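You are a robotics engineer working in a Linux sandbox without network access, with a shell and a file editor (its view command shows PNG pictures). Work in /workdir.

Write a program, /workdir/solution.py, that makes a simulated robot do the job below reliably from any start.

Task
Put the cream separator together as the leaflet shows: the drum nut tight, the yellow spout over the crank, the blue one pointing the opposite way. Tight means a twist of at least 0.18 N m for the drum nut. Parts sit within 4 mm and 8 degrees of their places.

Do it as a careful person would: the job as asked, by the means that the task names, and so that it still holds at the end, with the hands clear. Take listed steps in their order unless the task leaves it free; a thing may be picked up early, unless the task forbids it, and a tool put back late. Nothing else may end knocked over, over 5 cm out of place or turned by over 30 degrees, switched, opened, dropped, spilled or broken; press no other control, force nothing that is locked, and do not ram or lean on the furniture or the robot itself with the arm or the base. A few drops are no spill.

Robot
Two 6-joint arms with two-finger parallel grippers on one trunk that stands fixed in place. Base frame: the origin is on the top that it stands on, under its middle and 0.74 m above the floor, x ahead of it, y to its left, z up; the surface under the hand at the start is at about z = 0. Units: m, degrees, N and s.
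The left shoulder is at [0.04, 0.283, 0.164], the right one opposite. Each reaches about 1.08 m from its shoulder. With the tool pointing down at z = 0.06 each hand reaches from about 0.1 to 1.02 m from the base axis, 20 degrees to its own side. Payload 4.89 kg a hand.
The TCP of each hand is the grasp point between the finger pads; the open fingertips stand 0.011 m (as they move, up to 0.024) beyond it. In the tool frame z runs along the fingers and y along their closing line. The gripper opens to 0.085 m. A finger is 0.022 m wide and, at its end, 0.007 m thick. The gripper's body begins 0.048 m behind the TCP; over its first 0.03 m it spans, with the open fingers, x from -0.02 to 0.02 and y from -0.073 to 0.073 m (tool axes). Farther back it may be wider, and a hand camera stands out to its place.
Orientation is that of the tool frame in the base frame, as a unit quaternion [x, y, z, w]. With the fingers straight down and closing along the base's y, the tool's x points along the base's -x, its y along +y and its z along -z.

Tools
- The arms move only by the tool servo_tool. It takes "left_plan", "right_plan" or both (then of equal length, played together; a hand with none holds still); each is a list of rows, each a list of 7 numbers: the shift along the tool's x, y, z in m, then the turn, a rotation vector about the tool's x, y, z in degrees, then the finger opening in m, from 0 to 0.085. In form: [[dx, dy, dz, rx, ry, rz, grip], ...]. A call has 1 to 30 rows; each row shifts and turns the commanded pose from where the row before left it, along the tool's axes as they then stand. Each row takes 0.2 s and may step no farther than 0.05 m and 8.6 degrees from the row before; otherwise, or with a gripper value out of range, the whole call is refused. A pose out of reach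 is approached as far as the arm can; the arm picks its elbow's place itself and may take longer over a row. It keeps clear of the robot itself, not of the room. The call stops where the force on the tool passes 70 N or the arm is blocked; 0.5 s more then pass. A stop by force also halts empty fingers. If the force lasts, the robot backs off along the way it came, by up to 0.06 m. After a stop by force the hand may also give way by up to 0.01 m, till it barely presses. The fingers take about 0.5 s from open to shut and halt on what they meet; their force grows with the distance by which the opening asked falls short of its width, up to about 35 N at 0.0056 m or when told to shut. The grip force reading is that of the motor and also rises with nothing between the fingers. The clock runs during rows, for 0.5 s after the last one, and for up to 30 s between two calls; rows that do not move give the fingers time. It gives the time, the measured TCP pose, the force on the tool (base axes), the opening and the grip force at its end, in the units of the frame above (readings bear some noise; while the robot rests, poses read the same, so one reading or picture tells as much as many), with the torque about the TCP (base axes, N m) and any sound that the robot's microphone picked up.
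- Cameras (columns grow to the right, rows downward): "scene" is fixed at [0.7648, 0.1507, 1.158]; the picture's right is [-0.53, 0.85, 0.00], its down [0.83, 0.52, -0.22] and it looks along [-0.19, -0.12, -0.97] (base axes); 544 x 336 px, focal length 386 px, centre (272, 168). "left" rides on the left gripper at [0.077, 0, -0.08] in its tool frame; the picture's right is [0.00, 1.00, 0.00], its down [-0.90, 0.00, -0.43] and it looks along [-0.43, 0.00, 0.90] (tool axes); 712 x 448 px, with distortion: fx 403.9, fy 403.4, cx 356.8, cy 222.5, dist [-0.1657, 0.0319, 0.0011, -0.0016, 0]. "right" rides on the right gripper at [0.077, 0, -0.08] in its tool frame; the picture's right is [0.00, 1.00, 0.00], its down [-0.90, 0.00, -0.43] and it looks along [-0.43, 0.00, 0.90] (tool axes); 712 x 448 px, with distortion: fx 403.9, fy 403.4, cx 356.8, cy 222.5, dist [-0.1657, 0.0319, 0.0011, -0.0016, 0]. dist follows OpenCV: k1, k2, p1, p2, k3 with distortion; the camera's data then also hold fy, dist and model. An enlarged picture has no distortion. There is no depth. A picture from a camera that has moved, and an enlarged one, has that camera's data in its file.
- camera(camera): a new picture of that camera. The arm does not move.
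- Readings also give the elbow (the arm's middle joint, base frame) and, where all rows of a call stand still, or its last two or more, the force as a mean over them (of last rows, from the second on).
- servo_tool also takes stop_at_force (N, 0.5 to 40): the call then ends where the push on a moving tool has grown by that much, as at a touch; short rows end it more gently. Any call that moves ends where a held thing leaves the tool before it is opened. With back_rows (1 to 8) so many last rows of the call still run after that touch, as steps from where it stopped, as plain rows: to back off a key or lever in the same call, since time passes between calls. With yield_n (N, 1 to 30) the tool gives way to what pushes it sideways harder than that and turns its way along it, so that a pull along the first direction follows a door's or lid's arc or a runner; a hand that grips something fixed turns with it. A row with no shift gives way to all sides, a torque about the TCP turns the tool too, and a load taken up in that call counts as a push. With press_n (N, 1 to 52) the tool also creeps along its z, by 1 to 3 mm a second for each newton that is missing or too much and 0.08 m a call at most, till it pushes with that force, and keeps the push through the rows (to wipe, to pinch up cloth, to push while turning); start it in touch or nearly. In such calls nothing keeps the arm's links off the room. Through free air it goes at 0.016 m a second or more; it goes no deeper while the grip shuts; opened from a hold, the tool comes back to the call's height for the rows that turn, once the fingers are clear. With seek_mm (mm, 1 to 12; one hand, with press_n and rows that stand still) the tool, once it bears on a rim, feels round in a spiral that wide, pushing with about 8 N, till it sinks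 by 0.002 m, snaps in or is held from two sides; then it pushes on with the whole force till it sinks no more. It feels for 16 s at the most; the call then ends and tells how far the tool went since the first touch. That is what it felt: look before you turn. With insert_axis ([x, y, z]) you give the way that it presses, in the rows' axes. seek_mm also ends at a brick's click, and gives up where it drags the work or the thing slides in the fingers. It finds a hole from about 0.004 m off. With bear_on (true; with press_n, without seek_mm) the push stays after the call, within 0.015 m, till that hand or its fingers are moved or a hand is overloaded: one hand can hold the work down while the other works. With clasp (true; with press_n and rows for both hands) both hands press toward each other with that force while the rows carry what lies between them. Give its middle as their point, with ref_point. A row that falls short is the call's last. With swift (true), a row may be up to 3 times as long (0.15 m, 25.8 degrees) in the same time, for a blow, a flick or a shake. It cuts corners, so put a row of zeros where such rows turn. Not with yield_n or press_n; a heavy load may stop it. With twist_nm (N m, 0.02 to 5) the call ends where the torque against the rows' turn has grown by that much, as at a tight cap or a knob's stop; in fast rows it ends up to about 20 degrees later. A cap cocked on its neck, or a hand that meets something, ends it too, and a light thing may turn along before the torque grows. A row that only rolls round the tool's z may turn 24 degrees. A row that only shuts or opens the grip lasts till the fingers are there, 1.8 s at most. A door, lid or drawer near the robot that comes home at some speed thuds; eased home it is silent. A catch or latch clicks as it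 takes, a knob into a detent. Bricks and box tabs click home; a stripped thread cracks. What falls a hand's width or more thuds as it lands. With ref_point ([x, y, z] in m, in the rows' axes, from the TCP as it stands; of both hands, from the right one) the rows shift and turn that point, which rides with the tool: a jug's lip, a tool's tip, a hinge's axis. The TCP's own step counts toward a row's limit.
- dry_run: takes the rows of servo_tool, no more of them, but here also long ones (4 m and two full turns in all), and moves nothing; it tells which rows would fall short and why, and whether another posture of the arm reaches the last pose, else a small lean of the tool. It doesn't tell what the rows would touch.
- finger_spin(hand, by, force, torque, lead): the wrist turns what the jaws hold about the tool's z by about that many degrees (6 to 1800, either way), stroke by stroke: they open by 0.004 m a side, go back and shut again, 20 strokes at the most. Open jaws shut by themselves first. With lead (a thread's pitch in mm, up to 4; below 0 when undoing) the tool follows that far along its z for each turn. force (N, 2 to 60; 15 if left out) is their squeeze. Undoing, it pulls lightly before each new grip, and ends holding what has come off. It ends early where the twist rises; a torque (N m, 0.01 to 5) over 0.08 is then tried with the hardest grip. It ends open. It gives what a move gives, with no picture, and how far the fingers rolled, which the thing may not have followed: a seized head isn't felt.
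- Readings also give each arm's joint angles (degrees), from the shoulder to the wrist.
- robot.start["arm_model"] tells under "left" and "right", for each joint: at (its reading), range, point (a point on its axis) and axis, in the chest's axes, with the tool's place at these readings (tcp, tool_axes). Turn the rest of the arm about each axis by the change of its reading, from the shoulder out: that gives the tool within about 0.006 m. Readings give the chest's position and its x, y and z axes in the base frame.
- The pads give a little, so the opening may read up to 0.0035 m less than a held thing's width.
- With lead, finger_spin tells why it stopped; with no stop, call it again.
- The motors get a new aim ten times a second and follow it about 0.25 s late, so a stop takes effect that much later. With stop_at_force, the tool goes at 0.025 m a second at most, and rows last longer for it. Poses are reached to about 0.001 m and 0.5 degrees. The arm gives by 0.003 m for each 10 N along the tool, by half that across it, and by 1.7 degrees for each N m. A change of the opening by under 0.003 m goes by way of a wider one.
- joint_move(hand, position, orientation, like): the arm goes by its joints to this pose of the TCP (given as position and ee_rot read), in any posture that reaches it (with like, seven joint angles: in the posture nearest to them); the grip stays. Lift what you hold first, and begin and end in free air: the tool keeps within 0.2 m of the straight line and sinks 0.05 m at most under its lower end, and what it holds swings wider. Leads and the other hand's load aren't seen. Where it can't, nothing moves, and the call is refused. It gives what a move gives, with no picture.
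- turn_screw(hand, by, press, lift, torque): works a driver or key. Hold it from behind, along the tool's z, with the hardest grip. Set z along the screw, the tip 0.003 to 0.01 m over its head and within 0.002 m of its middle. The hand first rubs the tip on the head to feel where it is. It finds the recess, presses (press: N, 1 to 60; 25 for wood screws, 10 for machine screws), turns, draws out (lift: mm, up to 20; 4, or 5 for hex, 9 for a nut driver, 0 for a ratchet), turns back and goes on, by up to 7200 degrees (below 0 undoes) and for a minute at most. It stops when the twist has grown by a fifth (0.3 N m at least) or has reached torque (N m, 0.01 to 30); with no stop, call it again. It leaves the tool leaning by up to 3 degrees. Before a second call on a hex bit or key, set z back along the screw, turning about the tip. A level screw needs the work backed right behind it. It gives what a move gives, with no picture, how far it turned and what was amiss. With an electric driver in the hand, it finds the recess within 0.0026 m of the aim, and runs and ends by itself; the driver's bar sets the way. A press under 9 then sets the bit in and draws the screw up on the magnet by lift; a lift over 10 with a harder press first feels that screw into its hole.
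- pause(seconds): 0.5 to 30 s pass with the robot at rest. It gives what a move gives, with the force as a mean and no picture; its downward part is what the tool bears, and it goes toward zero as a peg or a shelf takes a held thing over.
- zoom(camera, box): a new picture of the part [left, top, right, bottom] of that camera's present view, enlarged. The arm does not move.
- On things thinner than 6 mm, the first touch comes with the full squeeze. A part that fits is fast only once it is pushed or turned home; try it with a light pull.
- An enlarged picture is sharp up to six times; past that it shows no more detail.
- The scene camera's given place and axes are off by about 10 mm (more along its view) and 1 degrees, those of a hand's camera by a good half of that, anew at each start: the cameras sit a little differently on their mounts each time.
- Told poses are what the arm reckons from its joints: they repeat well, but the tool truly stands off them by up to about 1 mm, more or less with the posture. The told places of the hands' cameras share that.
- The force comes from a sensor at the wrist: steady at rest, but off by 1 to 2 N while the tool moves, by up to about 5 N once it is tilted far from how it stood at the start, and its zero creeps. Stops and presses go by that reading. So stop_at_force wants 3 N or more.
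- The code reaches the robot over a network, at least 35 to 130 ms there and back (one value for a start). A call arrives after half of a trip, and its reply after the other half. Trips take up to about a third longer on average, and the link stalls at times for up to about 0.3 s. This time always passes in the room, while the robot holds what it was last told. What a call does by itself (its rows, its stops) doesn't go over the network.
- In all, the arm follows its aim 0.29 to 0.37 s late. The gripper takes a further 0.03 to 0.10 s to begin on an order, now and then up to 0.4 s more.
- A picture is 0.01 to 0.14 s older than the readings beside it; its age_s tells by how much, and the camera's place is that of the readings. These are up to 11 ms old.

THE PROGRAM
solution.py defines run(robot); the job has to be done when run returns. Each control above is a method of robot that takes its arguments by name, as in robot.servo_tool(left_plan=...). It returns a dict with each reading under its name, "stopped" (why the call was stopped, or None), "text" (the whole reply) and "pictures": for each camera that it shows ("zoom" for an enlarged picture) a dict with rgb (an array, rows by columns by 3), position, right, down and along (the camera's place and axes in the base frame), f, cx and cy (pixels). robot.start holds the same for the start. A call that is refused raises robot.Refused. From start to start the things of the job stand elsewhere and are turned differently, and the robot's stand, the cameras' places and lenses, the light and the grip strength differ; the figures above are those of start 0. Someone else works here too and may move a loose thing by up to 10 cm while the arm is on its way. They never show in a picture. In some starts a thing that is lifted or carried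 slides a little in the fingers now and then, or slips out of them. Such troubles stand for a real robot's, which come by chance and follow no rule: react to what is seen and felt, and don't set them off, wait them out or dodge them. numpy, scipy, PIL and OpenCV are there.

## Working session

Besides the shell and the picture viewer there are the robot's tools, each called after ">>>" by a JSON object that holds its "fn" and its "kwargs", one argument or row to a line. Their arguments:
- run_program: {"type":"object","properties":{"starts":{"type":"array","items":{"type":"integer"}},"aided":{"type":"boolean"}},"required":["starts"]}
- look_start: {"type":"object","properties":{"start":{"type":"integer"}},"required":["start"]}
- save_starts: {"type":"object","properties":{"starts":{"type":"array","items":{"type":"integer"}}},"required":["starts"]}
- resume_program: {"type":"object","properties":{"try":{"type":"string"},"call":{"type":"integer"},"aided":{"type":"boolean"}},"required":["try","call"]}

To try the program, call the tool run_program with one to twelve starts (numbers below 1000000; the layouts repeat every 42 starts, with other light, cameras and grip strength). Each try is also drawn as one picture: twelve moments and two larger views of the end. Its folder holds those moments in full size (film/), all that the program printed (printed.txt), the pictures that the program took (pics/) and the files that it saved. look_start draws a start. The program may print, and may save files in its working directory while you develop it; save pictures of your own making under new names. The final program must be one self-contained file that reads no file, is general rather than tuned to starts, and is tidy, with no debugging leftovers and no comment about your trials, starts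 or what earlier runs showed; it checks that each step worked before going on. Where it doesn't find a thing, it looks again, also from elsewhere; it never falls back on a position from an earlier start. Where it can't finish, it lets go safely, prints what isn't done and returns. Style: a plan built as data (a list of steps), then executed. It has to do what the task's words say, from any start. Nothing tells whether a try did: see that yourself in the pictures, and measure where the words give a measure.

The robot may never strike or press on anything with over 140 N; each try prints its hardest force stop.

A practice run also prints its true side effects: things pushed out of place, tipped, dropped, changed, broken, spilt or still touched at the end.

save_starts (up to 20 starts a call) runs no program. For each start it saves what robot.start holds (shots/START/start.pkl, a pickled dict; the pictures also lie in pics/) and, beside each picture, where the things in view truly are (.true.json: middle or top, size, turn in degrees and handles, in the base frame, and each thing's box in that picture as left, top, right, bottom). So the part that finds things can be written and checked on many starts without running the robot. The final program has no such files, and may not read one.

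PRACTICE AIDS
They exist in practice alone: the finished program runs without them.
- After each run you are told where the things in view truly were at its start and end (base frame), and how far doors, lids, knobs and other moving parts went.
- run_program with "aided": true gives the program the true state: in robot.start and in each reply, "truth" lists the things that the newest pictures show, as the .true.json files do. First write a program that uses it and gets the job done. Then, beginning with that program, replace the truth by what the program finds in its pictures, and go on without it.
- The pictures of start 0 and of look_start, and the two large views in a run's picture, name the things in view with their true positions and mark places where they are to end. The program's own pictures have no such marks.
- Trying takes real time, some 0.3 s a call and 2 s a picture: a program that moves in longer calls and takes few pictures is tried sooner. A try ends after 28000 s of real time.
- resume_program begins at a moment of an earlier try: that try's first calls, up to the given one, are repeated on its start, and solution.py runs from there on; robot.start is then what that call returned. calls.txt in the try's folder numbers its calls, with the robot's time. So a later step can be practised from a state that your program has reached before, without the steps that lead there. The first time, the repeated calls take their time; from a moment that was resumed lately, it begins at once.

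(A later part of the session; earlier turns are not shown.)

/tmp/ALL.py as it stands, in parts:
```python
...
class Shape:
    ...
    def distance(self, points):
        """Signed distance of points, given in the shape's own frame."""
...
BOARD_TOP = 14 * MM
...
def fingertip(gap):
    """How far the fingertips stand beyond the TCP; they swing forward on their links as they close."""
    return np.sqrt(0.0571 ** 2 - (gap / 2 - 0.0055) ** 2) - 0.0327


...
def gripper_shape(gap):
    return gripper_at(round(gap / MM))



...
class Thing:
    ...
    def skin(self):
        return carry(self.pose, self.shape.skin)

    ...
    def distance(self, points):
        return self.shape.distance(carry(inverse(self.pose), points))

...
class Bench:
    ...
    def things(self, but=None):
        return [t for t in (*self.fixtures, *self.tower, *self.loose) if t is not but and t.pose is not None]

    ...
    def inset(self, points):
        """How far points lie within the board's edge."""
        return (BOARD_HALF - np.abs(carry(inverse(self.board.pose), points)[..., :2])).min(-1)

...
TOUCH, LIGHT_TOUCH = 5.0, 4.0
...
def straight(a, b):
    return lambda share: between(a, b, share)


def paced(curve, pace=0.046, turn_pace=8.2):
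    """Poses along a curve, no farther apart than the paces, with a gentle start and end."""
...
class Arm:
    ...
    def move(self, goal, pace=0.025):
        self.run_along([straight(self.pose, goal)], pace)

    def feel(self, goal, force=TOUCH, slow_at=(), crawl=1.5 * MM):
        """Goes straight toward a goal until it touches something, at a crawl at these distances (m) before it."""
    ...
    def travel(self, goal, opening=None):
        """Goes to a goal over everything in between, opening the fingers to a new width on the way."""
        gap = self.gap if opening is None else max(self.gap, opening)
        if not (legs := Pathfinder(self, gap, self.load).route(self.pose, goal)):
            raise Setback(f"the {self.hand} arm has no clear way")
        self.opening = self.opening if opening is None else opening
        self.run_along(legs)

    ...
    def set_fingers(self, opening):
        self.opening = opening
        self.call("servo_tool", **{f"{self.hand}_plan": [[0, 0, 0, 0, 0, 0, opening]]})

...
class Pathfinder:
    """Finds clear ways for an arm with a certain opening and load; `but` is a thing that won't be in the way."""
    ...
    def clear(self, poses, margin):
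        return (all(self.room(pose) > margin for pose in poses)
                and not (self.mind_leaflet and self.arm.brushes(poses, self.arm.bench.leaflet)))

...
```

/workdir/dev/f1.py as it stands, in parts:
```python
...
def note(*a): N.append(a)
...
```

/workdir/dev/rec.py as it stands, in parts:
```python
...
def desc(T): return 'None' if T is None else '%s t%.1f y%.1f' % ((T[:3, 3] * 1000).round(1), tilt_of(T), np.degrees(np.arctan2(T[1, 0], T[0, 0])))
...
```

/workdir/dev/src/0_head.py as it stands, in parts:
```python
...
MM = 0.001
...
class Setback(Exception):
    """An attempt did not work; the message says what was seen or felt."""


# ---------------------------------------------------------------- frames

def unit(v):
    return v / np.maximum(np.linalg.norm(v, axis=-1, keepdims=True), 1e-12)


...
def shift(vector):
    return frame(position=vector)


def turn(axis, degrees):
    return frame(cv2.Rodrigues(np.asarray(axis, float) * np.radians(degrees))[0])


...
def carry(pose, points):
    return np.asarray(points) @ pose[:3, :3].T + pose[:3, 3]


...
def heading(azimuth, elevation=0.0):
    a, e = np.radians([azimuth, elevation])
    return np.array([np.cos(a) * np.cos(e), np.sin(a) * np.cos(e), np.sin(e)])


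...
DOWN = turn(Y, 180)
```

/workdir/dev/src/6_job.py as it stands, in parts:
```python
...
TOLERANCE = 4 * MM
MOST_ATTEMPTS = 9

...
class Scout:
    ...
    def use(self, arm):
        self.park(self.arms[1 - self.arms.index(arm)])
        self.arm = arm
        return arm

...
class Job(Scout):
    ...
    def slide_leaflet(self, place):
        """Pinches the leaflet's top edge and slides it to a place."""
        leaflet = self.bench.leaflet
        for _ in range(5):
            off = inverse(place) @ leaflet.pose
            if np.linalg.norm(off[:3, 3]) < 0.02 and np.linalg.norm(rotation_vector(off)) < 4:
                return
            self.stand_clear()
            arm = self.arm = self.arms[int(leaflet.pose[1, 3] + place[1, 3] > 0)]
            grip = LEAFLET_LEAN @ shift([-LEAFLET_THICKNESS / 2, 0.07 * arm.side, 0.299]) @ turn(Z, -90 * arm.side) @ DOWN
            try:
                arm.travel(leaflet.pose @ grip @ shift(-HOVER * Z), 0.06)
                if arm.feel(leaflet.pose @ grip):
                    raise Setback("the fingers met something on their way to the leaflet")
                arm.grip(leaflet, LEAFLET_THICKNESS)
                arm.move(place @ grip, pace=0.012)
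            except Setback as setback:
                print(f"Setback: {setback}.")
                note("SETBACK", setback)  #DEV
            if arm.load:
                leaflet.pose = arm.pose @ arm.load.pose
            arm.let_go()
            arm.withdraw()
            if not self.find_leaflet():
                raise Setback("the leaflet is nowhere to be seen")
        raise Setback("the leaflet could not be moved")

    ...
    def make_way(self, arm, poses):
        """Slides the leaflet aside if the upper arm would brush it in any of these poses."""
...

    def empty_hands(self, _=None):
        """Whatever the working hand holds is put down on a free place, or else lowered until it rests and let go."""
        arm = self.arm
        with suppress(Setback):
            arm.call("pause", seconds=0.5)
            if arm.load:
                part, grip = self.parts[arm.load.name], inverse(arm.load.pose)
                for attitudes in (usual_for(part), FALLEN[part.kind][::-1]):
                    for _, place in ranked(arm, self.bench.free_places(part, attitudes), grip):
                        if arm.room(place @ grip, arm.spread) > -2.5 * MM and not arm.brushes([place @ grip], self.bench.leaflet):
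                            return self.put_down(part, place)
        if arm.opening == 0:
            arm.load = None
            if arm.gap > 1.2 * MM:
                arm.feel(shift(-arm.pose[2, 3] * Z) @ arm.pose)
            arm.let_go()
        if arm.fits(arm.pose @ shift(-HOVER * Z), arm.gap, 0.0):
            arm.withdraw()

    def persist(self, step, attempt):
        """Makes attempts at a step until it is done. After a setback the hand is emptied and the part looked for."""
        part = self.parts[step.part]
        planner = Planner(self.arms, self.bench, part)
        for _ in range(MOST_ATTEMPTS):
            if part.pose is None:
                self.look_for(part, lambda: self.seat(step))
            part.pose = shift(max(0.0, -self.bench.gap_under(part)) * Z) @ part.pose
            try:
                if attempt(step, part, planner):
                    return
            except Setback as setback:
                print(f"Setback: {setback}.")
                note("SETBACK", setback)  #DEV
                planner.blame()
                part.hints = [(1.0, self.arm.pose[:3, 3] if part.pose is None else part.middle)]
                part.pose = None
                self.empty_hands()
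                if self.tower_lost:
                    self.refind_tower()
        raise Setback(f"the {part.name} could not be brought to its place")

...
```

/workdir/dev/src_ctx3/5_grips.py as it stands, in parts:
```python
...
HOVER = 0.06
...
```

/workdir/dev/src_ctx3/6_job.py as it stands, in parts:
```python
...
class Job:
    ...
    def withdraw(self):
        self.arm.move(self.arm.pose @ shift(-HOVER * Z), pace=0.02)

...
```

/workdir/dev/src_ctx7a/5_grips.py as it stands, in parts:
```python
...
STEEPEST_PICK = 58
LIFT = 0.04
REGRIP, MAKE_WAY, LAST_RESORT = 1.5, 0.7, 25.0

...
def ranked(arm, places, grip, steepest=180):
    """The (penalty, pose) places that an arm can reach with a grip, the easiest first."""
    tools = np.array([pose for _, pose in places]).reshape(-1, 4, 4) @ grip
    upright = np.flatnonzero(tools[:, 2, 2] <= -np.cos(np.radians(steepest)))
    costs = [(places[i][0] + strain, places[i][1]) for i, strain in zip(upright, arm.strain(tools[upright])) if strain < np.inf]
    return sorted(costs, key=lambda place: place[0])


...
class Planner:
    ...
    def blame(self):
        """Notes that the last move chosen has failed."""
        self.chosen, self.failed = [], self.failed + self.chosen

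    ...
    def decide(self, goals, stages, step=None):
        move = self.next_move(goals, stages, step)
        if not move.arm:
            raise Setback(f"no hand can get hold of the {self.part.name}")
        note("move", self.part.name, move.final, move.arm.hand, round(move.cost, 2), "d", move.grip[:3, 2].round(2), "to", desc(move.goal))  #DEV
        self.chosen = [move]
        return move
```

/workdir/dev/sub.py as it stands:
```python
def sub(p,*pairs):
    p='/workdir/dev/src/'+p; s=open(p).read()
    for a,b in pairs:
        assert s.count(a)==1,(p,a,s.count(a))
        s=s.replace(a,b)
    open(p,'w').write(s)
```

>>> {"fn": "run_program", "kwargs": {
  "starts": [44,46,50,52],
  "aided": true
}}

```text
start 44: the program ran to its end; ended at 1525 s after 466 calls; force stops 0; side effects: sep drum was dropped, not set down; sep hood was dropped, not set down; sep cream was dropped, not set down; picture: runs/025_start44/film.png
truly, at the start (base frame, m): separator stand middle [0.481, 0.015, 0.071], turned 91.0 degrees; drum base middle [0.5, 0.131, 0.055], turned 89.0 degrees; cone disc middle [0.594, 0.151, 0.028], turned 91.0 degrees; cone disc middle [0.593, 0.231, 0.028], turned 91.0 degrees; cone disc middle [0.592, 0.311, 0.028], turned 91.0 degrees; cone disc middle [0.591, 0.391, 0.028], turned 91.0 degrees; drum hood middle [0.389, 0.159, 0.036], turned -44.0 degrees; skim milk spout middle [0.424, -0.192, 0.033], turned -89.0 degrees; cream spout middle [0.525, -0.286, 0.033], turned 91.0 degrees; float chamber middle [0.667, -0.121, 0.042], turned -5.0 degrees; milk float middle [0.679, -0.227, 0.028], turned 33.0 degrees; separator milk bowl middle [0.468, 0.341, 0.046], turned 165.0 degrees; separator crank middle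 [0.627, 0.015, 0.023], turned 91.0 degrees; drum nut middle [0.685, -0.358, 0.021], turned 24.0 degrees; cream separator leaflet middle [0.212, -0.106, 0.133], turned 95.0 degrees; separator board middle [0.521, 0.015, 0.019], turned 91.0 degrees
truly, at the end (base frame, m): separator stand middle [0.481, 0.015, 0.071], turned 91.0 degrees; drum base middle [0.481, 0.014, 0.154], turned -1.0 degrees; cone disc middle [0.481, 0.013, 0.161], turned 72.0 degrees; cone disc middle [0.481, 0.013, 0.151], turned 63.0 degrees; cone disc middle [0.481, 0.013, 0.156], turned 130.0 degrees; cone disc middle [0.481, 0.013, 0.147], turned 124.0 degrees; drum hood middle [0.481, 0.013, 0.16], turned -63.0 degrees; skim milk spout middle [0.479, -0.021, 0.133], turned -92.0 degrees; cream spout middle [0.628, -0.05, 0.055], turned 72.0 degrees; float chamber middle [0.668, -0.121, 0.042], turned -5.0 degrees; milk float middle [0.679, -0.227, 0.028], turned 33.0 degrees; separator milk bowl middle [0.468, 0.341, 0.046], turned 165.0 degrees; separator crank middle [0.52, 0.196, 0.023], turned 91.0 degrees; drum nut middle [0.481, 0.014, 0.189], turned 46.0 degrees; cream separator leaflet middle [0.211, -0.106, 0.133], turned 95.0 degrees
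Setback: the drum base left the fingers.
Setback: no hand can get hold of the drum base.
Setback: the disc 1 left the fingers.
Setback: the disc 2 left the fingers.
Setback: the disc 3 left the fingers.
Setback: the disc 4 left the fingers.
Setback: the hood left the fingers.
Setback: the yellow spout left the fingers.
Setback: no hand can get hold of the yellow spout.
Setback: no hand can get hold of the yellow spout.
Setback: no hand can get hold of the yellow spout.
Setback: no hand can get hold of the yellow spout.
Setback: no hand can get hold of the yellow spout.
Setback: no hand can get hold of the yellow spout.
Setback: no hand can get hold of the yellow spout.
Setback: no hand can get hold of the yellow spout.
Not done: fit yellow spout, fit chamber, fit float, fit bowl, fit crank, inspect (the yellow spout could not be brought to its place).
REAL 2824 s, in calls 1751 s

start 46: the program ran to its end; ended at 524 s after 177 calls; force stops 0; side effects: none; picture: runs/025_start46/film.png
truly, at the start (base frame, m): separator stand middle [0.482, 0.016, 0.071], turned -23.0 degrees; drum base middle [0.72, 0.073, 0.055], turned -175.0 degrees; cone disc middle [0.641, 0.133, 0.028], turned 90.0 degrees; cone disc middle [0.642, 0.213, 0.028], turned 90.0 degrees; cone disc middle [0.643, 0.293, 0.028], turned 90.0 degrees; cone disc middle [0.643, 0.373, 0.028], turned 90.0 degrees; drum hood middle [0.536, 0.174, 0.036], turned -86.0 degrees; skim milk spout middle [0.463, -0.205, 0.033], turned -90.0 degrees; cream spout middle [0.562, -0.301, 0.033], turned 90.0 degrees; float chamber middle [0.649, -0.162, 0.042], turned 90.0 degrees; milk float middle [0.683, -0.458, 0.014], turned -55.0 degrees; separator milk bowl middle [0.379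, 0.346, 0.042], turned 85.0 degrees; separator crank middle [0.671, -0.003, 0.023], turned 90.0 degrees; drum nut middle [0.461, -0.353, 0.021], turned -162.0 degrees; separator board middle [0.565, -0.001, 0.019], turned 90.0 degrees; cream separator leaflet middle [0.255, -0.044, 0.133], turned 89.0 degrees
truly, at the end (base frame, m): separator stand middle [0.482, 0.016, 0.071], turned -23.0 degrees; drum base middle [0.48, 0.017, 0.154], turned 153.0 degrees; cone disc middle [0.641, 0.133, 0.028], turned 90.0 degrees; cone disc middle [0.641, 0.213, 0.028], turned 89.0 degrees; cone disc middle [0.607, 0.18, 0.023], turned 83.0 degrees; cone disc middle [0.643, 0.373, 0.028], turned 90.0 degrees; drum hood middle [0.536, 0.174, 0.036], turned -86.0 degrees; skim milk spout middle [0.463, -0.205, 0.033], turned -90.0 degrees; cream spout middle [0.562, -0.301, 0.033], turned 90.0 degrees; float chamber middle [0.649, -0.162, 0.042], turned 90.0 degrees; milk float middle [0.683, -0.458, 0.014], turned -55.0 degrees; separator milk bowl middle [0.379, 0.346, 0.042], turned 85.0 degrees; separator crank middle [0.671, -0.003, 0.023], turned 90.0 degrees; drum nut middle [0.461, -0.353, 0.021], turned -162.0 degrees; cream separator leaflet middle [0.251, -0.045, 0.133], turned 90.0 degrees
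Setback: the drum base left the fingers.
Setback: the disc 1 left the fingers.
Setback: no hand can get hold of the disc 1.
Setback: no hand can get hold of the disc 1.
Setback: no hand can get hold of the disc 1.
Setback: no hand can get hold of the disc 1.
Setback: no hand can get hold of the disc 1.
Setback: no hand can get hold of the disc 1.
Setback: no hand can get hold of the disc 1.
Setback: no hand can get hold of the disc 1.
Not done: fit disc 1, fit disc 2, fit disc 3, fit disc 4, fit hood, fit nut, fit blue spout, lay ready crank, fit yellow spout, fit chamber, fit float, fit bowl, fit crank, inspect (the disc 1 could not be brought to its place).
REAL 835 s, in calls 491 s

start 50: the program ran to its end; ended at 1392 s after 453 calls; force stops 0; side effects: sep nut was dropped, not set down; sep cream was dropped, not set down; sep crank was dropped, not set down; sep skim was dropped, not set down; picture: runs/025_start50/film.png
truly, at the start (base frame, m): separator stand middle [0.442, -0.048, 0.071], turned -2.0 degrees; drum base middle [0.513, 0.087, 0.055], turned 57.0 degrees; cone disc middle [0.595, 0.035, 0.028], turned 90.0 degrees; cone disc middle [0.595, 0.115, 0.028], turned 90.0 degrees; cone disc middle [0.595, 0.195, 0.028], turned 90.0 degrees; cone disc middle [0.595, 0.275, 0.028], turned 90.0 degrees; drum hood middle [0.515, 0.354, 0.022], turned -179.0 degrees; skim milk spout middle [0.42, -0.305, 0.033], turned -90.0 degrees; cream spout middle [0.52, -0.4, 0.033], turned 90.0 degrees; float chamber middle [0.626, -0.221, 0.042], turned -76.0 degrees; milk float middle [0.426, -0.467, 0.028], turned -70.0 degrees; separator milk bowl middle [0.386, 0.25, 0.046], turned 171.0 degrees; separator crank middle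 [0.626, -0.101, 0.023], turned 90.0 degrees; drum nut middle [0.612, -0.537, 0.007], turned -111.0 degrees; separator board middle [0.52, -0.1, 0.019], turned 90.0 degrees
truly, at the end (base frame, m): separator stand middle [0.443, -0.048, 0.071], turned -2.0 degrees; drum base middle [0.441, -0.048, 0.154], turned -6.0 degrees; cone disc middle [0.441, -0.048, 0.151], turned 109.0 degrees; cone disc middle [0.441, -0.048, 0.147], turned 131.0 degrees; cone disc middle [0.441, -0.048, 0.156], turned 62.0 degrees; cone disc middle [0.441, -0.048, 0.16], turned 17.0 degrees; drum hood middle [0.442, -0.048, 0.16], turned 129.0 degrees; skim milk spout middle [0.406, -0.048, 0.133], turned 178.0 degrees; cream spout middle [0.474, -0.05, 0.165], turned -2.0 degrees; float chamber middle [0.44, -0.048, 0.206], turned -57.0 degrees; separator milk bowl middle [0.44, -0.048, 0.26], turned 132.0 degrees; separator crank middle [0.48, 0.059, 0.023], turned -36.0 degrees; cream separator leaflet middle [0.179, -0.109, 0.133], turned 95.0 degrees
Setback: the disc 1 left the fingers.
Setback: the hood is not where it was.
Setback: the nut left the fingers.
Setback: no hand can get hold of the nut.
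Setback: the blue spout left the fingers.
Setback: the yellow spout left the fingers.
Setback: the chamber left the fingers.
Setback: the bowl left the fingers.
Setback: the crank left the fingers.
Setback: no hand can get hold of the crank.
Setback: no hand can get hold of the crank.
Setback: no hand can get hold of the crank.
Setback: no hand can get hold of the crank.
Setback: no hand can get hold of the crank.
Setback: no hand can get hold of the crank.
Setback: no hand can get hold of the crank.
Setback: no hand can get hold of the crank.
Not done: fit crank, inspect (the crank could not be brought to its place).
REAL 2256 s, in calls 1645 s

start 52: the program ran to its end; ended at 1085 s after 410 calls; force stops 0; side effects: sep cream was dropped, not set down; sep bowl was dropped, not set down; sep chamber was dropped, not set down; sep crank was dropped, not set down; picture: runs/025_start52/film.png
truly, at the start (base frame, m): separator stand middle [0.485, -0.055, 0.071], turned -5.0 degrees; drum base middle [0.72, 0.186, 0.055], turned 31.0 degrees; cone disc middle [0.638, 0.042, 0.028], turned 89.0 degrees; cone disc middle [0.639, 0.122, 0.028], turned 89.0 degrees; cone disc middle [0.641, 0.202, 0.028], turned 89.0 degrees; cone disc middle [0.642, 0.282, 0.028], turned 89.0 degrees; drum hood middle [0.525, 0.209, 0.036], turned 109.0 degrees; skim milk spout middle [0.458, -0.295, 0.033], turned -91.0 degrees; cream spout middle [0.557, -0.392, 0.033], turned 89.0 degrees; float chamber middle [0.644, -0.253, 0.042], turned 89.0 degrees; milk float middle [0.697, -0.378, 0.028], turned 168.0 degrees; separator milk bowl middle [0.478, 0.339, 0.042], turned 92.0 degrees; separator crank middle [0.667, -0.094, 0.023], turned 89.0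 degrees; drum nut middle [0.703, -0.454, 0.021], turned -46.0 degrees; separator board middle [0.561, -0.091, 0.019], turned 89.0 degrees; cream separator leaflet middle [0.246, -0.049, 0.133], turned 93.0 degrees
truly, at the end (base frame, m): separator stand middle [0.485, -0.055, 0.071], turned -5.0 degrees; drum base middle [0.484, -0.055, 0.154], turned -8.0 degrees; cone disc middle [0.483, -0.056, 0.161], turned 155.0 degrees; cone disc middle [0.483, -0.056, 0.156], turned 71.0 degrees; cone disc middle [0.483, -0.055, 0.147], turned 60.0 degrees; cone disc middle [0.483, -0.056, 0.151], turned 49.0 degrees; drum hood middle [0.483, -0.056, 0.16], turned 88.0 degrees; skim milk spout middle [0.449, -0.053, 0.133], turned 175.0 degrees; cream spout middle [0.519, -0.058, 0.165], turned -5.0 degrees; float chamber middle [0.485, -0.055, 0.206], turned 40.0 degrees; milk float middle [0.486, -0.055, 0.217], turned -156.0 degrees; separator milk bowl middle [0.484, -0.055, 0.26], turned 39.0 degrees; separator crank middle [0.569, -0.063, 0.09], turned -6.0 degrees; drum nut middle [0.484, -0.055, 0.189], turned -17.0 degrees; cream separator leaflet middle [0.244, -0.046, 0.133], turned 92.0 degrees
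Setback: the disc 4 left the fingers.
Setback: the nut is not where it was.
Setback: the yellow spout left the fingers.
Setback: the chamber left the fingers.
Setback: the float doesn't show in its seat.
Setback: the bowl left the fingers.
Setback: the crank left the fingers.
The cream separator is put together.
REAL 1785 s, in calls 1482 s
```

```bash
cd /workdir; for s in 44 46 50; do echo == $s; grep -n -E "INJECT|SETBACK|search| move " runs/025_start$s/notes.txt | sed -n '14,200p' | cut -c1-190 | awk '{k=$4" "$5" "$6; if (k!=p || 1) print; p=k}' | tail -42 | head -34; done
```

```text
== 44
79:175 455s INJECT disc 2 row 3 of 15 [592.8 229.9 147.5] t0.3 y-10.0
81:177 458s SETBACK the disc 2 left the fingers
82:186 474s search disc 2 0.62 disc 2 [592.9 230.   19.4] t4.1 y0.0
83:186 474s move disc 2 True left 0.06 d [ 0.  0. -1.] to [481.1  13.6 144.4] t0.0 y-29.3
93:200 503s move disc 3 True left 0.06 d [ 0.  0. -1.] to [481.3  13.6 149.4] t0.0 y-29.3
97:207 518s INJECT disc 3 row 5 of 16 [589.6 269.9 124.3] t0.3 y-3.8
98:209 522s SETBACK the disc 3 left the fingers
99:218 537s search disc 3 0.6 disc 3 [591.8 301.8  24.9] t28.6 y1.2
100:218 537s move disc 3 True left 0.76 d [ 0.  0. -1.] to [481.3  13.6 149.4] t0.0 y-29.3
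110:233 600s move disc 4 True left 0.06 d [ 0.  0. -1.] to [481.2  13.4 154.1] t0.0 y-29.3
114:241 615s INJECT disc 4 row 5 of 14 [587.8 140.3 187. ] t0.1 y-11.3
116:243 619s SETBACK the disc 4 left the fingers
117:252 634s search disc 4 0.61 disc 4 [594.4 150.1  23.4] t24.6 y-88.8
118:252 634s move disc 4 True left 0.32 d [-0.17  0.   -0.98] to [481.2  13.4 154.1] t0.0 y0.7
133:277 715s move hood True left 0.05 d [ 0.  0. -1.] to [481.2  13.7 137.6] t0.0 y-28.9
137:285 730s INJECT hood row 4 of 13 [389.1 158.  178.1] t0.1 y-20.0
139:287 734s SETBACK the hood left the fingers
140:296 749s search hood 0.76 hood [388.5 158.2  14.2] t0.0 y-0.0
141:296 749s move hood True left 0.05 d [ 0.  0. -1.] to [481.2  13.7 137.6] t0.0 y-28.9
151:310 779s move nut True right 0.84 d [ 0.  0. -1.] to [481.4  13.3 193.9] t0.0 y30.8
166:339 1002s move blue spout True right 0.7 d [ 0.  0. -1.] to [480.9  13.7 114.4] t0.0 y-89.2
176:353 1033s move crank True left 0.56 d [-0.   -0.98 -0.17] to [488.1 175.8  23.9] t89.3 y90.7
183:369 1073s move yellow spout True right 0.77 d [ 0.  0. -1.] to [480.9  14.6 145.9] t0.0 y90.8
187:378 1092s INJECT yellow spout row 13 of 23 [513.8 -65.2 264.8] t0.1 y90.8
188:380 1097s SETBACK the yellow spout left the fingers
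189:389 1111s search yellow spout 0.07 yellow spout [481.1  13.7 144.7] t1.5 y89.6
190:395 1134s search yellow spout 0.6 yellow spout [608.1 -73.5  80.6] t136.7 y72.5
191:395 1134s SETBACK no hand can get hold of the yellow spout
192:403 1181s search yellow spout 0.55 yellow spout [607.5 -73.6  80. ] t135.6 y72.6
193:403 1181s SETBACK no hand can get hold of the yellow spout
194:411 1227s search yellow spout 0.58 yellow spout [607.9 -73.5  80.1] t136.4 y72.7
195:411 1227s SETBACK no hand can get hold of the yellow spout
196:419 1274s search yellow spout 0.58 yellow spout [607.7 -73.5  80. ] t136.4 y72.7
197:419 1274s SETBACK no hand can get hold of the yellow spout
== 46
23: 38 102s move drum base True left 0.09 d [ 0.  0. -1.] to [480.1  16.5 113.5] t0.0 y-33.0
27: 47 123s INJECT drum base row 4 of 14 [706.9  66.7 132.4] t0.3 y-20.7
29: 49 126s SETBACK the drum base left the fingers
30: 58 142s search drum base 0.45 drum base [718.6  72.7  14.2] t0.2 y23.3
31: 58 142s move drum base True left 0.09 d [ 0.  0. -1.] to [480.1  16.5 113.5] t0.0 y-33.0
44: 82 217s move disc 1 True left 0.06 d [ 0.  0. -1.] to [480.4  16.3 139.9] t0.0 y-33.0
48: 89 232s INJECT disc 1 row 8 of 16 [583.9 141.4 170.7] t0.0 y-16.6
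49: 91 236s SETBACK the disc 1 left the fingers
50:100 251s search disc 1 0.0 None
51:106 268s search disc 1 0.56 disc 1 [606.9 179.8  13.9] t0.2 y-0.0
52:106 268s SETBACK no hand can get hold of the disc 1
53:114 299s search disc 1 0.56 disc 1 [607.1 179.8  13.8] t0.6 y-0.0
54:114 299s SETBACK no hand can get hold of the disc 1
55:122 329s search disc 1 0.56 disc 1 [607.  179.7  14. ] t0.8 y-0.0
56:122 329s SETBACK no hand can get hold of the disc 1
57:130 359s search disc 1 0.55 disc 1 [607.1 179.7  13.9] t0.7 y-0.0
58:130 359s SETBACK no hand can get hold of the disc 1
59:138 389s search disc 1 0.54 disc 1 [607.1 179.7  13.8] t0.4 y0.0
60:138 389s SETBACK no hand can get hold of the disc 1
61:146 418s search disc 1 0.54 disc 1 [607.1 179.9  14.1] t0.3 y0.0
62:146 418s SETBACK no hand can get hold of the disc 1
63:154 448s search disc 1 0.56 disc 1 [607.  179.6  14.1] t0.5 y-0.0
64:154 448s SETBACK no hand can get hold of the disc 1
65:162 477s search disc 1 0.55 disc 1 [607.1 179.7  13.8] t0.6 y0.0
66:162 477s SETBACK no hand can get hold of the disc 1
== 50
105:190 452s search nut 0.54 nut [ 546.2 -221.3   13.9] t0.2 y0.0
106:190 452s move nut True right 0.37 d [ 0.  0. -1.] to [441.2 -48.3 194. ] t0.0 y28.1
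120:208 644s move blue spout True right 0.8 d [ 0.  0. -1.] to [440.5 -48.  114.2] t0.0 y178.1
124:215 657s INJECT blue spout row 7 of 48 [ 417.6 -266.7  254.1] t0.4 y-87.3
126:217 661s SETBACK the blue spout left the fingers
127:226 678s search blue spout 0.66 blue spout [ 418.4 -274.3   14. ] t0.1 y-89.8
128:226 678s move blue spout True right 0.79 d [ 0.  0. -1.] to [440.5 -48.  114.2] t0.0 y178.1
139:241 715s move yellow spout True right 0.35 d [ 0.  0. -1.] to [440.1 -48.9 146.1] t0.0 y-1.9
143:249 734s INJECT yellow spout row 4 of 27 [ 519.8 -434.5  213.6] t0.4 y90.2
145:251 737s SETBACK the yellow spout left the fingers
146:260 751s search yellow spout 0.72 yellow spout [ 520.8 -428.7   14.1] t0.1 y90.0
147:260 751s move yellow spout True right 0.35 d [ 0.  0. -1.] to [440.1 -48.9 146.1] t0.0 y-1.9
157:274 784s move chamber True right 0.06 d [ 0.  0. -1.] to [439.1 -48.9 178. ] t0.0 y28.1
161:282 798s INJECT chamber row 3 of 16 [ 625.4 -220.2  166.4] t0.0 y10.0
163:284 802s SETBACK the chamber left the fingers
164:293 817s search chamber 0.75 chamber [ 626.1 -220.6   14.3] t0.0 y-0.0
165:293 817s move chamber True right 0.06 d [ 0.  0. -1.] to [439.1 -48.9 178. ] t0.0 y28.1
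175:307 844s move float True right 0.05 d [ 0.  0. -1.] to [439.6 -47.5 205.5] t0.0 y28.1
185:321 872s move bowl True left 0.06 d [ 0.  0. -1.] to [439.5 -47.6 228.6] t0.0 y-31.9
189:329 889s INJECT bowl row 3 of 18 [386.9 250.  167.2] t0.4 y10.1
190:331 892s SETBACK the bowl left the fingers
191:340 907s search bowl 0.73 bowl [385.  252.6  15.4] t0.4 y0.0
192:340 907s move bowl True left 0.06 d [ 0.  0. -1.] to [439.5 -47.6 228.6] t0.0 y-31.9
202:354 933s move crank True right 4.72 d [-0.   -0.87 -0.5 ] to [494.1 -50.7  72.6] t90.0 y-120.7
207:372 975s INJECT crank row 12 of 33 [ 534.7 -128.8  205.6] t103.2 y93.2
209:374 980s SETBACK the crank left the fingers
210:383 997s search crank 0.33 crank [494.3  40.6  28. ] t100.6 y-142.2
211:383 997s SETBACK no hand can get hold of the crank
212:391 1043s search crank 0.6 crank [482.6  96.3  23.8] t90.6 y-36.2
213:391 1043s SETBACK no hand can get hold of the crank
214:399 1091s search crank 0.61 crank [482.6  96.4  24.4] t91.2 y-36.1
215:399 1091s SETBACK no hand can get hold of the crank
216:407 1139s search crank 0.6 crank [482.6  96.   23.6] t91.0 y-36.1
217:407 1139s SETBACK no hand can get hold of the crank
```

View /workdir/runs/025_start44/film.png

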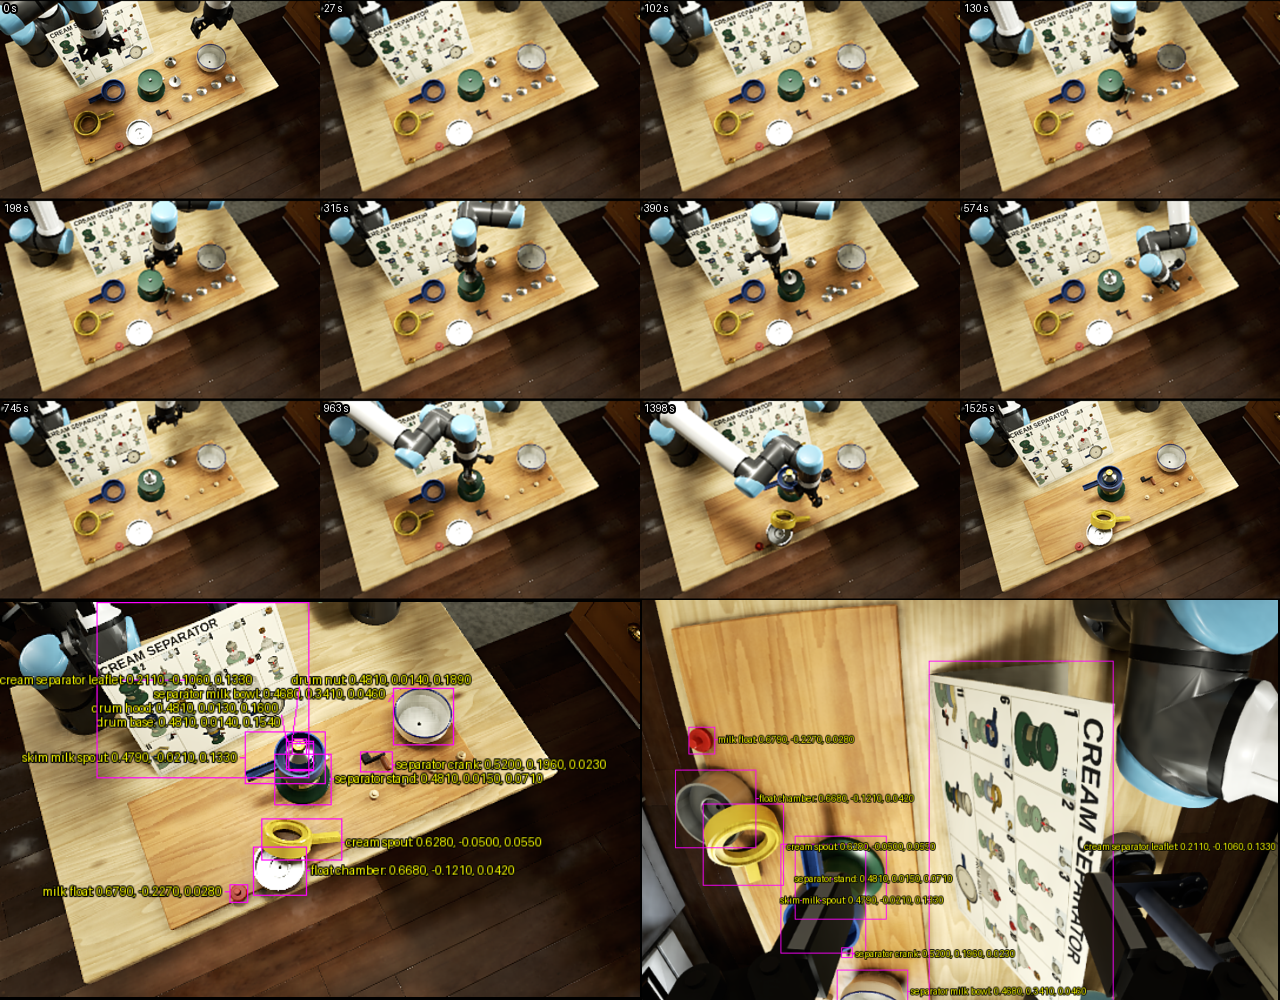

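```bash
cd /workdir; cat dev/sl.py | head -30; for d in runs/01[5-9]_* runs/02[0-3]_*; do grep -H -B4 -A2 "left the fingers" $d/notes.txt | grep -E "gripped|left the fingers|search|TEXT" | cut -c6-175; done | head -70
```

```text
# slips: grip and pose at each loss of a load
exec(open('/workdir/dev/ld.py').read())
for run in sys.argv[1:]:
    L=pickle.load(open(f'/workdir/runs/{run}/log.pkl','rb')); S=pickle.load(open(f'/workdir/runs/{run}/states.pkl','rb'))
    for line in open(f'/workdir/runs/{run}/notes.txt'):
        if 'gripped' in line:
            g=int(line.split()[0]); name=' '.join(line.split()[3:-1]); k=max(i for i in S if isinstance(i,int) and i<=g); h=S[k]['arm']
            P=lambda i: frame(Rotation.from_quat(L[i][2][h+'_ee_rot']).as_matrix(),L[i][2][h+'_position'])
            part=next((p for n,_,p in S[k]['loose']+S[k]['tower'] if n==name),None)
            if name=='crank':
                T=inverse(P(g))@part; c=carry(T,[[.038,0,.0445]])[0]; ax=T[:3,2]
                o='%s %d crank bite %.1f x %.1f axis %s F%.0f'%(run,g,(fingertip(.018)-c[2])*1000,c[0]*1000,ax.round(1),L[g][2][h+'_grasp_force'])
        if 'left the fingers' in line:
            i=int(line.split()[0]); print('   LOST',name,'call',i,'grip at',P(g)[:3,3].round(3),'before',P(i-1)[:3,3].round(3),'lost at',P(i)[:3,3].round(3),'turned %.0f'%np.linalg.norm(rotation_vector(inverse(P(g))@P(i))),'gaps',[round(L[j][2][h+'_finger_gap']*1000,1) for j in range(g,i+1) if h+'_finger_gap' in L[j][2]],'t %.1f'%(L[i][2]['time_s']-L[g][2]['time_s']))
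        if 'gripped crank' in line: print(o)
016_start6/notes.txt-142 305s gripped hood 56.7
016_start6/notes.txt:143 307s SETBACK the hood left the fingers
016_start6/notes.txt-151 320s search hood False 0.73 hood [367.9 115.9  14.4] t0.2 y-0.0
016_start6/notes.txt-315 824s gripped crank 18.3
016_start6/notes.txt:316 826s SETBACK the crank left the fingers
016_start6/notes.txt-323 838s search crank False 0.26 crank [345.4 145.   26.5] t90.0 y63.7
016_start6/notes.txt-323 838s search crank True 0.52 crank [525.4 279.   18.8] t25.6 y36.8
022_start12/notes.txt-208 673s gripped blue spout 21.9
022_start12/notes.txt:209 675s SETBACK the blue spout left the fingers
022_start12/notes.txt-216 690s search blue spout False 0.66 blue spout [ 478.5 -168.3   14.4] t0.1 y-89.4
022_start12/notes.txt-238 768s gripped crank 18.3
022_start12/notes.txt:240 773s SETBACK the crank left the fingers
022_start12/notes.txt-247 785s search crank False 0.62 crank [672.8  18.6  22.1] t89.3 y101.6
022_start12/notes.txt-266 860s gripped crank 18.3
022_start12/notes.txt:268 867s SETBACK the crank left the fingers
022_start12/notes.txt-275 879s search crank False 0.54 crank [692.2  34.8  20.9] t88.9 y-98.3
022_start12/notes.txt-322 1007s gripped crank 18.3
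022_start12/notes.txt:324 1014s SETBACK the crank left the fingers
022_start12/notes.txt-331 1026s search crank False 0.56 crank [576.1 320.2  22.9] t90.0 y-80.7
022_start5/notes.txt- 46 117s gripped drum base 14.1
022_start5/notes.txt: 47 119s SETBACK the drum base left the fingers
022_start5/notes.txt- 54 132s search drum base False 0.6 drum base [563.2 503.9  -0.6] t0.1 y-0.0
022_start5/notes.txt-280 761s gripped bowl 4.0
022_start5/notes.txt-282 767s TEXT heard: thud
022_start5/notes.txt:282 767s SETBACK the bowl left the fingers
022_start5/notes.txt-289 779s search bowl False 0.75 bowl [414.8 325.7  14.7] t0.2 y-0.0
022_start5/notes.txt-321 846s gripped crank 18.5
022_start5/notes.txt:323 850s SETBACK the crank left the fingers
022_start5/notes.txt-330 862s search crank False 0.63 crank [ 506.5 -161.1   23.9] t89.7 y-155.2
023_start15/notes.txt-151 326s gripped nut 27.3
023_start15/notes.txt:152 328s SETBACK the nut left the fingers
023_start15/notes.txt-159 340s search nut False 0.52 nut [ 704.1 -387.3   14.1] t1.2 y0.0
023_start15/notes.txt-243 690s gripped bowl 3.1
023_start15/notes.txt:245 695s SETBACK the bowl left the fingers
023_start15/notes.txt-252 706s search bowl False 0.76 bowl [490.5 302.8  14.2] t0.3 y0.0grep: runs/019_start1/notes.txt: No such file or directory
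```

```bash
cd /workdir; python3 dev/sl.py 016_start6 022_start5 022_start12 023_start15 | grep LOST | cut -c1-220; grep -l "left the fingers" runs/*/notes.txt | tr '\n' ' '
```

```text
   LOST hood call 143 grip at [0.37 0.12 0.04] before [0.37 0.12 0.04] lost at [0.37 0.12 0.08] turned 0 gaps [56.7, 26.0] t 2.1
   LOST crank call 316 grip at [0.56 0.3  0.06] before [0.56 0.3  0.06] lost at [0.56 0.3  0.1 ] turned 0 gaps [18.3, 0.0] t 2.1
   LOST drum base call 47 grip at [0.56 0.5  0.06] before [0.56 0.5  0.06] lost at [0.56 0.5  0.1 ] turned 0 gaps [14.1, 0.0] t 2.1
   LOST bowl call 282 grip at [0.32 0.44 0.08] before [0.32 0.44 0.12] lost at [0.48 0.25 0.33] turned 46 gaps [4.0, 4.0, 0.0] t 5.7
   LOST crank call 323 grip at [ 0.46 -0.17  0.04] before [ 0.46 -0.17  0.08] lost at [ 0.47 -0.13  0.18] turned 20 gaps [18.5, 18.5, 0.0] t 4.6
   LOST blue spout call 209 grip at [ 0.48 -0.23  0.06] before [ 0.48 -0.23  0.06] lost at [ 0.48 -0.23  0.1 ] turned 0 gaps [21.9, 0.0] t 2.1
   LOST crank call 240 grip at [0.7  0.03 0.04] before [0.7  0.03 0.08] lost at [0.69 0.07 0.16] turned 5 gaps [18.3, 18.3, 0.0] t 4.5
   LOST crank call 268 grip at [0.72 0.07 0.04] before [0.72 0.07 0.08] lost at [0.64 0.17 0.16] turned 131 gaps [18.3, 18.3, 0.0] t 7.5
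   LOST crank call 324 grip at [0.48 0.21 0.04] before [0.48 0.21 0.08] lost at [0.55 0.24 0.12] turned 103 gaps [18.3, 18.3, 0.0] t 7.6
   LOST nut call 152 grip at [ 0.7  -0.4   0.04] before [ 0.7  -0.4   0.04] lost at [ 0.7  -0.4   0.08] turned 0 gaps [27.3, 0.0] t 2.1
   LOST bowl call 245 grip at [0.48 0.35 0.08] before [0.48 0.35 0.12] lost at [0.48 0.35 0.3 ] turned 0 gaps [3.1, 3.1, 0.0] t 4.3
runs/016_start6/notes.txt runs/022_start12/notes.txt runs/022_start5/notes.txt runs/023_start15/notes.txt runs/024_start44/notes.txt runs/024_start46/notes.txt runs/024_start50/notes.txt runs/024_start52/notes.txt runs/025_start44/notes.txt runs/025_start46/notes.txt runs/025_start50/notes.txt runs/025_start52/notes.txt 
```

```bash
cd /workdir; cp -r dev/src dev/src_ctx8a; cat dev/sub.py; python3 - <<'E'
exec(open('dev/sub.py').read())
sub('0_head.py',('''    """An attempt did not work; the message says what was seen or felt."""
''','''    """An attempt did not work; the message says what was seen or felt."""


class NoHold(Setback):
    """A part lies so that no hand can take it."""
'''))
sub('5_grips.py',('LIFT = 0.04\n','LIFT, SHOVE = 0.04, 0.07\n'),
('raise Setback(f"no hand can get hold','raise NoHold(f"no hand can get hold'),
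('''        self.chosen = [move]
        return move''','''        self.chosen = [move]
        return move

    def behind(self, rotation, way):
        """The pose, turned like this, in which shut fingers stand low on the bench just behind the part."""
        hand, tip = carry(rotation, gripper_shape(0.0).skin), carry(rotation, fingertip(0.0) * Z)
        place = np.array([*(self.part.middle - tip)[:2], self.part.skin[:, 2].min() + 2.5 * MM - hand[:, 2].min()])
        while (distance := self.part.distance(hand + place).min()) < 3 * MM:
            place -= unit(way) * (4 * MM - distance)
        return shift(place) @ rotation

    def shove(self):
        """An arm, a pose behind the part and a way to push it from there, as far into the open as can be."""
        part, bench = self.part, self.bench
        obstacles = bench.things(but=part) + [bench.board] * int(part.skin[:, 2].min() < BOARD_TOP / 2)
        space = lambda way: min(obstacle.distance(part.skin + way).min() for obstacle in obstacles)
        leans = [np.eye(4)] + [turn(heading(toward), lean) for lean in (20, 40, 55) for toward in range(0, 360, 45)]
        for azimuth in sorted(range(0, 360, 15), key=lambda azimuth: -space(SHOVE * heading(azimuth))):
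            way = SHOVE * heading(azimuth)
            stays_on = bench.inset(part.middle + way) > min(0.04, bench.inset(part.middle)) - 0.01
            if not stays_on or any(space(share * way) < min(space(0 * way), 0) - 1 * MM for share in np.arange(0.2, 1.1, 0.2)):
                continue
            poses = [(0.0, self.behind(lean @ turn(Z, azimuth + yaw) @ DOWN, way)) for lean in leans for yaw in range(0, 360, 90)]
            options = [(cost, arm, pose) for arm in self.arms for cost, pose in ranked(arm, poses, np.eye(4))]
            for _, arm, pose in sorted(options, key=lambda option: option[0]):
                if (Pathfinder(arm, 0.0, None, None, False).clear(paced(straight(pose, pose @ shift(-HOVER * Z)), 0.02), 1 * MM)
                        and Pathfinder(arm, 0.0, None, part, False).clear(paced(straight(pose, shift(way) @ pose), 0.02), 1 * MM)):
                    return arm, pose, way
        raise Setback(f"there is no room to push the {part.name}")'''))
sub('6_job.py',('MOST_ATTEMPTS = 9','MOST_ATTEMPTS = 12'),
('''    def empty_hands(self, _=None):''','''    def shove(self, part, planner):
        """Pushes a part into the open with the fingers shut."""
        arm, behind, way = planner.shove()
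        note("shove", part.name, arm.hand, desc(behind), way * 1000)  #DEV
        self.make_way(arm, [behind, shift(way) @ behind])
        self.use(arm).set_fingers(1 * MM)
        arm.travel(behind @ shift(-HOVER * Z))
        if not arm.feel(behind, slow_at=(0,)):
            arm.feel(shift(way) @ behind, 2 * TOUCH)
            part.pose = shift((arm.pose - behind)[:3, 3]) @ part.pose
            arm.move(shift(-0.1 * way) @ arm.pose)
        arm.withdraw()

    def empty_hands(self, _=None):'''),
('''        """Makes attempts at a step until it is done. After a setback the hand is emptied and the part looked for."""
        part = self.parts[step.part]
''','''        """Makes attempts at a step until it is done. After a setback the hand is emptied and the part looked for.
        If it still offers no hold at the second look, it is pushed into the open."""
        part, holdless = self.parts[step.part], 0
'''),
('''                    return
            except Setback as setback:
                print(f"Setback: {setback}.")
                note("SETBACK", setback)  #DEV
                planner.blame()
''','''                    return
            except Setback as setback:
                print(f"Setback: {setback}.")
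                note("SETBACK", setback)  #DEV
                planner.blame()
                if (holdless := (holdless + 1) * isinstance(setback, NoHold)) > 1:
                    with suppress(Setback):
                        self.shove(part, planner)
'''))
E
dev/build.sh dev; cat dev/p1.py | head -40; cat dev/f1.py | head -30
```

```text
def sub(p,*pairs):
    p='/workdir/dev/src/'+p; s=open(p).read()
    for a,b in pairs:
        assert s.count(a)==1,(p,a,s.count(a))
        s=s.replace(a,b)
    open(p,'w').write(s)
# offline planner test on the true layouts
exec(open('/workdir/dev/ld.py').read())
import json
names={'drum base':'drum base','cone disc':'disc','drum hood':'hood','skim milk spout':'blue spout','cream spout':'yellow spout','float chamber':'chamber','milk float':'float','separator milk bowl':'bowl','separator crank':'crank','drum nut':'nut'}
class Fake:
    def __init__(s,st): s.start=pickle.load(open(f'/workdir/shots/{st}/start.pkl','rb'))
def truth(st):
    T={}
    for f in glob.glob(f'/workdir/shots/{st}/pics/*.true.json')+glob.glob(f'/workdir/shots/{st+42}/pics/*.true.json'):
        d=json.load(open(f)); d=d if isinstance(d,list) else d['things']
        for t in d: T.setdefault(t['name']+(' %.2f'%t['centre'][1] if t['name']=='cone disc' else ''),t)
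    return T
def setup(st):
    job=Job(Fake(st)); T=truth(st); b=job.bench
    P=lambda t,z,y=0: shift([*t['centre'][:2],z])@turn(Z,t['yaw']+y)
    b.board.pose=P(T['separator board'],0,-90)
    lf=T.get('cream separator leaflet') or dict(centre=[b.board.pose[0,3]-.33,0],yaw=90)
    b.leaflet.pose=P(lf,0,-90)@shift([.0965,0,0])
    job.stand.pose=P(T['separator stand'],.014); b.tower=[job.stand]+[Thing(k,SHAPES[k],job.stand.pose) for k in('spindle','shaft')]
    n=0
    for t in T.values():
        if t['name'] not in names: continue
        nm=names[t['name']]
        if nm=='disc': n+=1; nm='disc %d'%n
        if nm not in job.parts: continue
        p=job.parts[nm]; c=np.array(t['centre']); R=turn(Z,t['yaw'])
        if nm=='crank': R=R@turn(X,90)
        elif t['tilt']>3:
            g=[x for x in b.rests(p,c,UPRIGHT) if tilt_of(x.pose)>3]
            g=min(g,key=lambda x:abs(tilt_of(x.pose)-t['tilt'])+np.linalg.norm(x.middle-c)*300); p.pose=g.pose; continue
        R[:3,3]=c-carry(R,p.shape.middle); p.pose=R
        if p.kind=='disc': b.fixtures.append(Thing('peg',PEG,shift([*c[:2],.014])))
    return job
if __name__=='__main__':
  for st in map(int,sys.argv[1:]):
    job=setup(st); o=''; t0=time.time()
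    for step in PLAN:
        if step.on=='board':
            p=job.parts['crank']; m=next_move(job.arms,job.bench,p,job.handy_places(p),())
            if m.arm: o+=' EARLY:%s%.1f b%.0f %s'%(m.arm.hand[0],m.cost,m.arm.brush(m.arm.kinematics.solve(m.source@m.grip))*1000,m.goal[:2,3]); p.pose=m.goal
# offline look_for stage: run:first:last:kind[:tower]
exec(open('/workdir/dev/ld.py').read())
def note(*a): N.append(a)
def bench_at(run,call,V):
    S=pickle.load(open(f'/workdir/runs/{run}/states.pkl','rb')); s=S[call]; b=Bench(); b.board.pose=s['board']; b.leaflet.pose=s['fixtures'][0][2]
    b.fixtures=[b.leaflet]+[Thing(n,PEG,p) for n,k,p in s['fixtures'][1:]]; b.tower=[Thing(n,SHAPES[k],p) for n,k,p in s['tower']]; b.loose=[Thing(n,SHAPES[k],p) for n,k,p in s['loose']]
    for v in V: v.camera.mount=s['arms'][HANDS.index(v.hand)][0]
    return b
if __name__=='__main__':
  for a in sys.argv[1:]:
    run,c0,c1,name,*tw=a.split(':'); name=name.replace('_',' '); N=[]; V,_,_,L=load_views(run,calls=range(int(c0),int(c1)+1)); b=bench_at(run,V[-1].call,V); part=next(t for t in b.loose if t.name==name); part.pose=None; t0=time.time()
    if tw:
        j=Job.__new__(Job); j.bench=b; j.stand=b.tower[0]; b.line_up_tower(V); b.search_tower(part,j.seat(next(s for s in FITS if s.part==name)),V)
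    else:
        v=V[-1]; ray=v.pose[:3,:3]@np.append((np.array(v.rgb.shape[1::-1])/2-v.centre)/v.focal,1); near=v.pose[:3,3]+ray*(0.03-v.pose[2,3])/ray[2]
        b.search(part,V,(usual_for(part),FALLEN[part.kind],askew(part)),near)
    sc,best=N[-1][2:4]; tr=[t for v in V for t in v.truth or [] if name.split()[0] in t['name'] or name=='drum base' and 'base' in t['name']]
    tr=min(tr,key=lambda t:np.linalg.norm(best.middle-t['centre'])) if tr and best else None
    print(a,len(V),sc,best and (best.middle.round(3),round(tilt_of(best.pose))),'true',tr and (tr['centre'],tr.get('tilt')),'%.0fs'%(time.time()-t0),flush=True)
```

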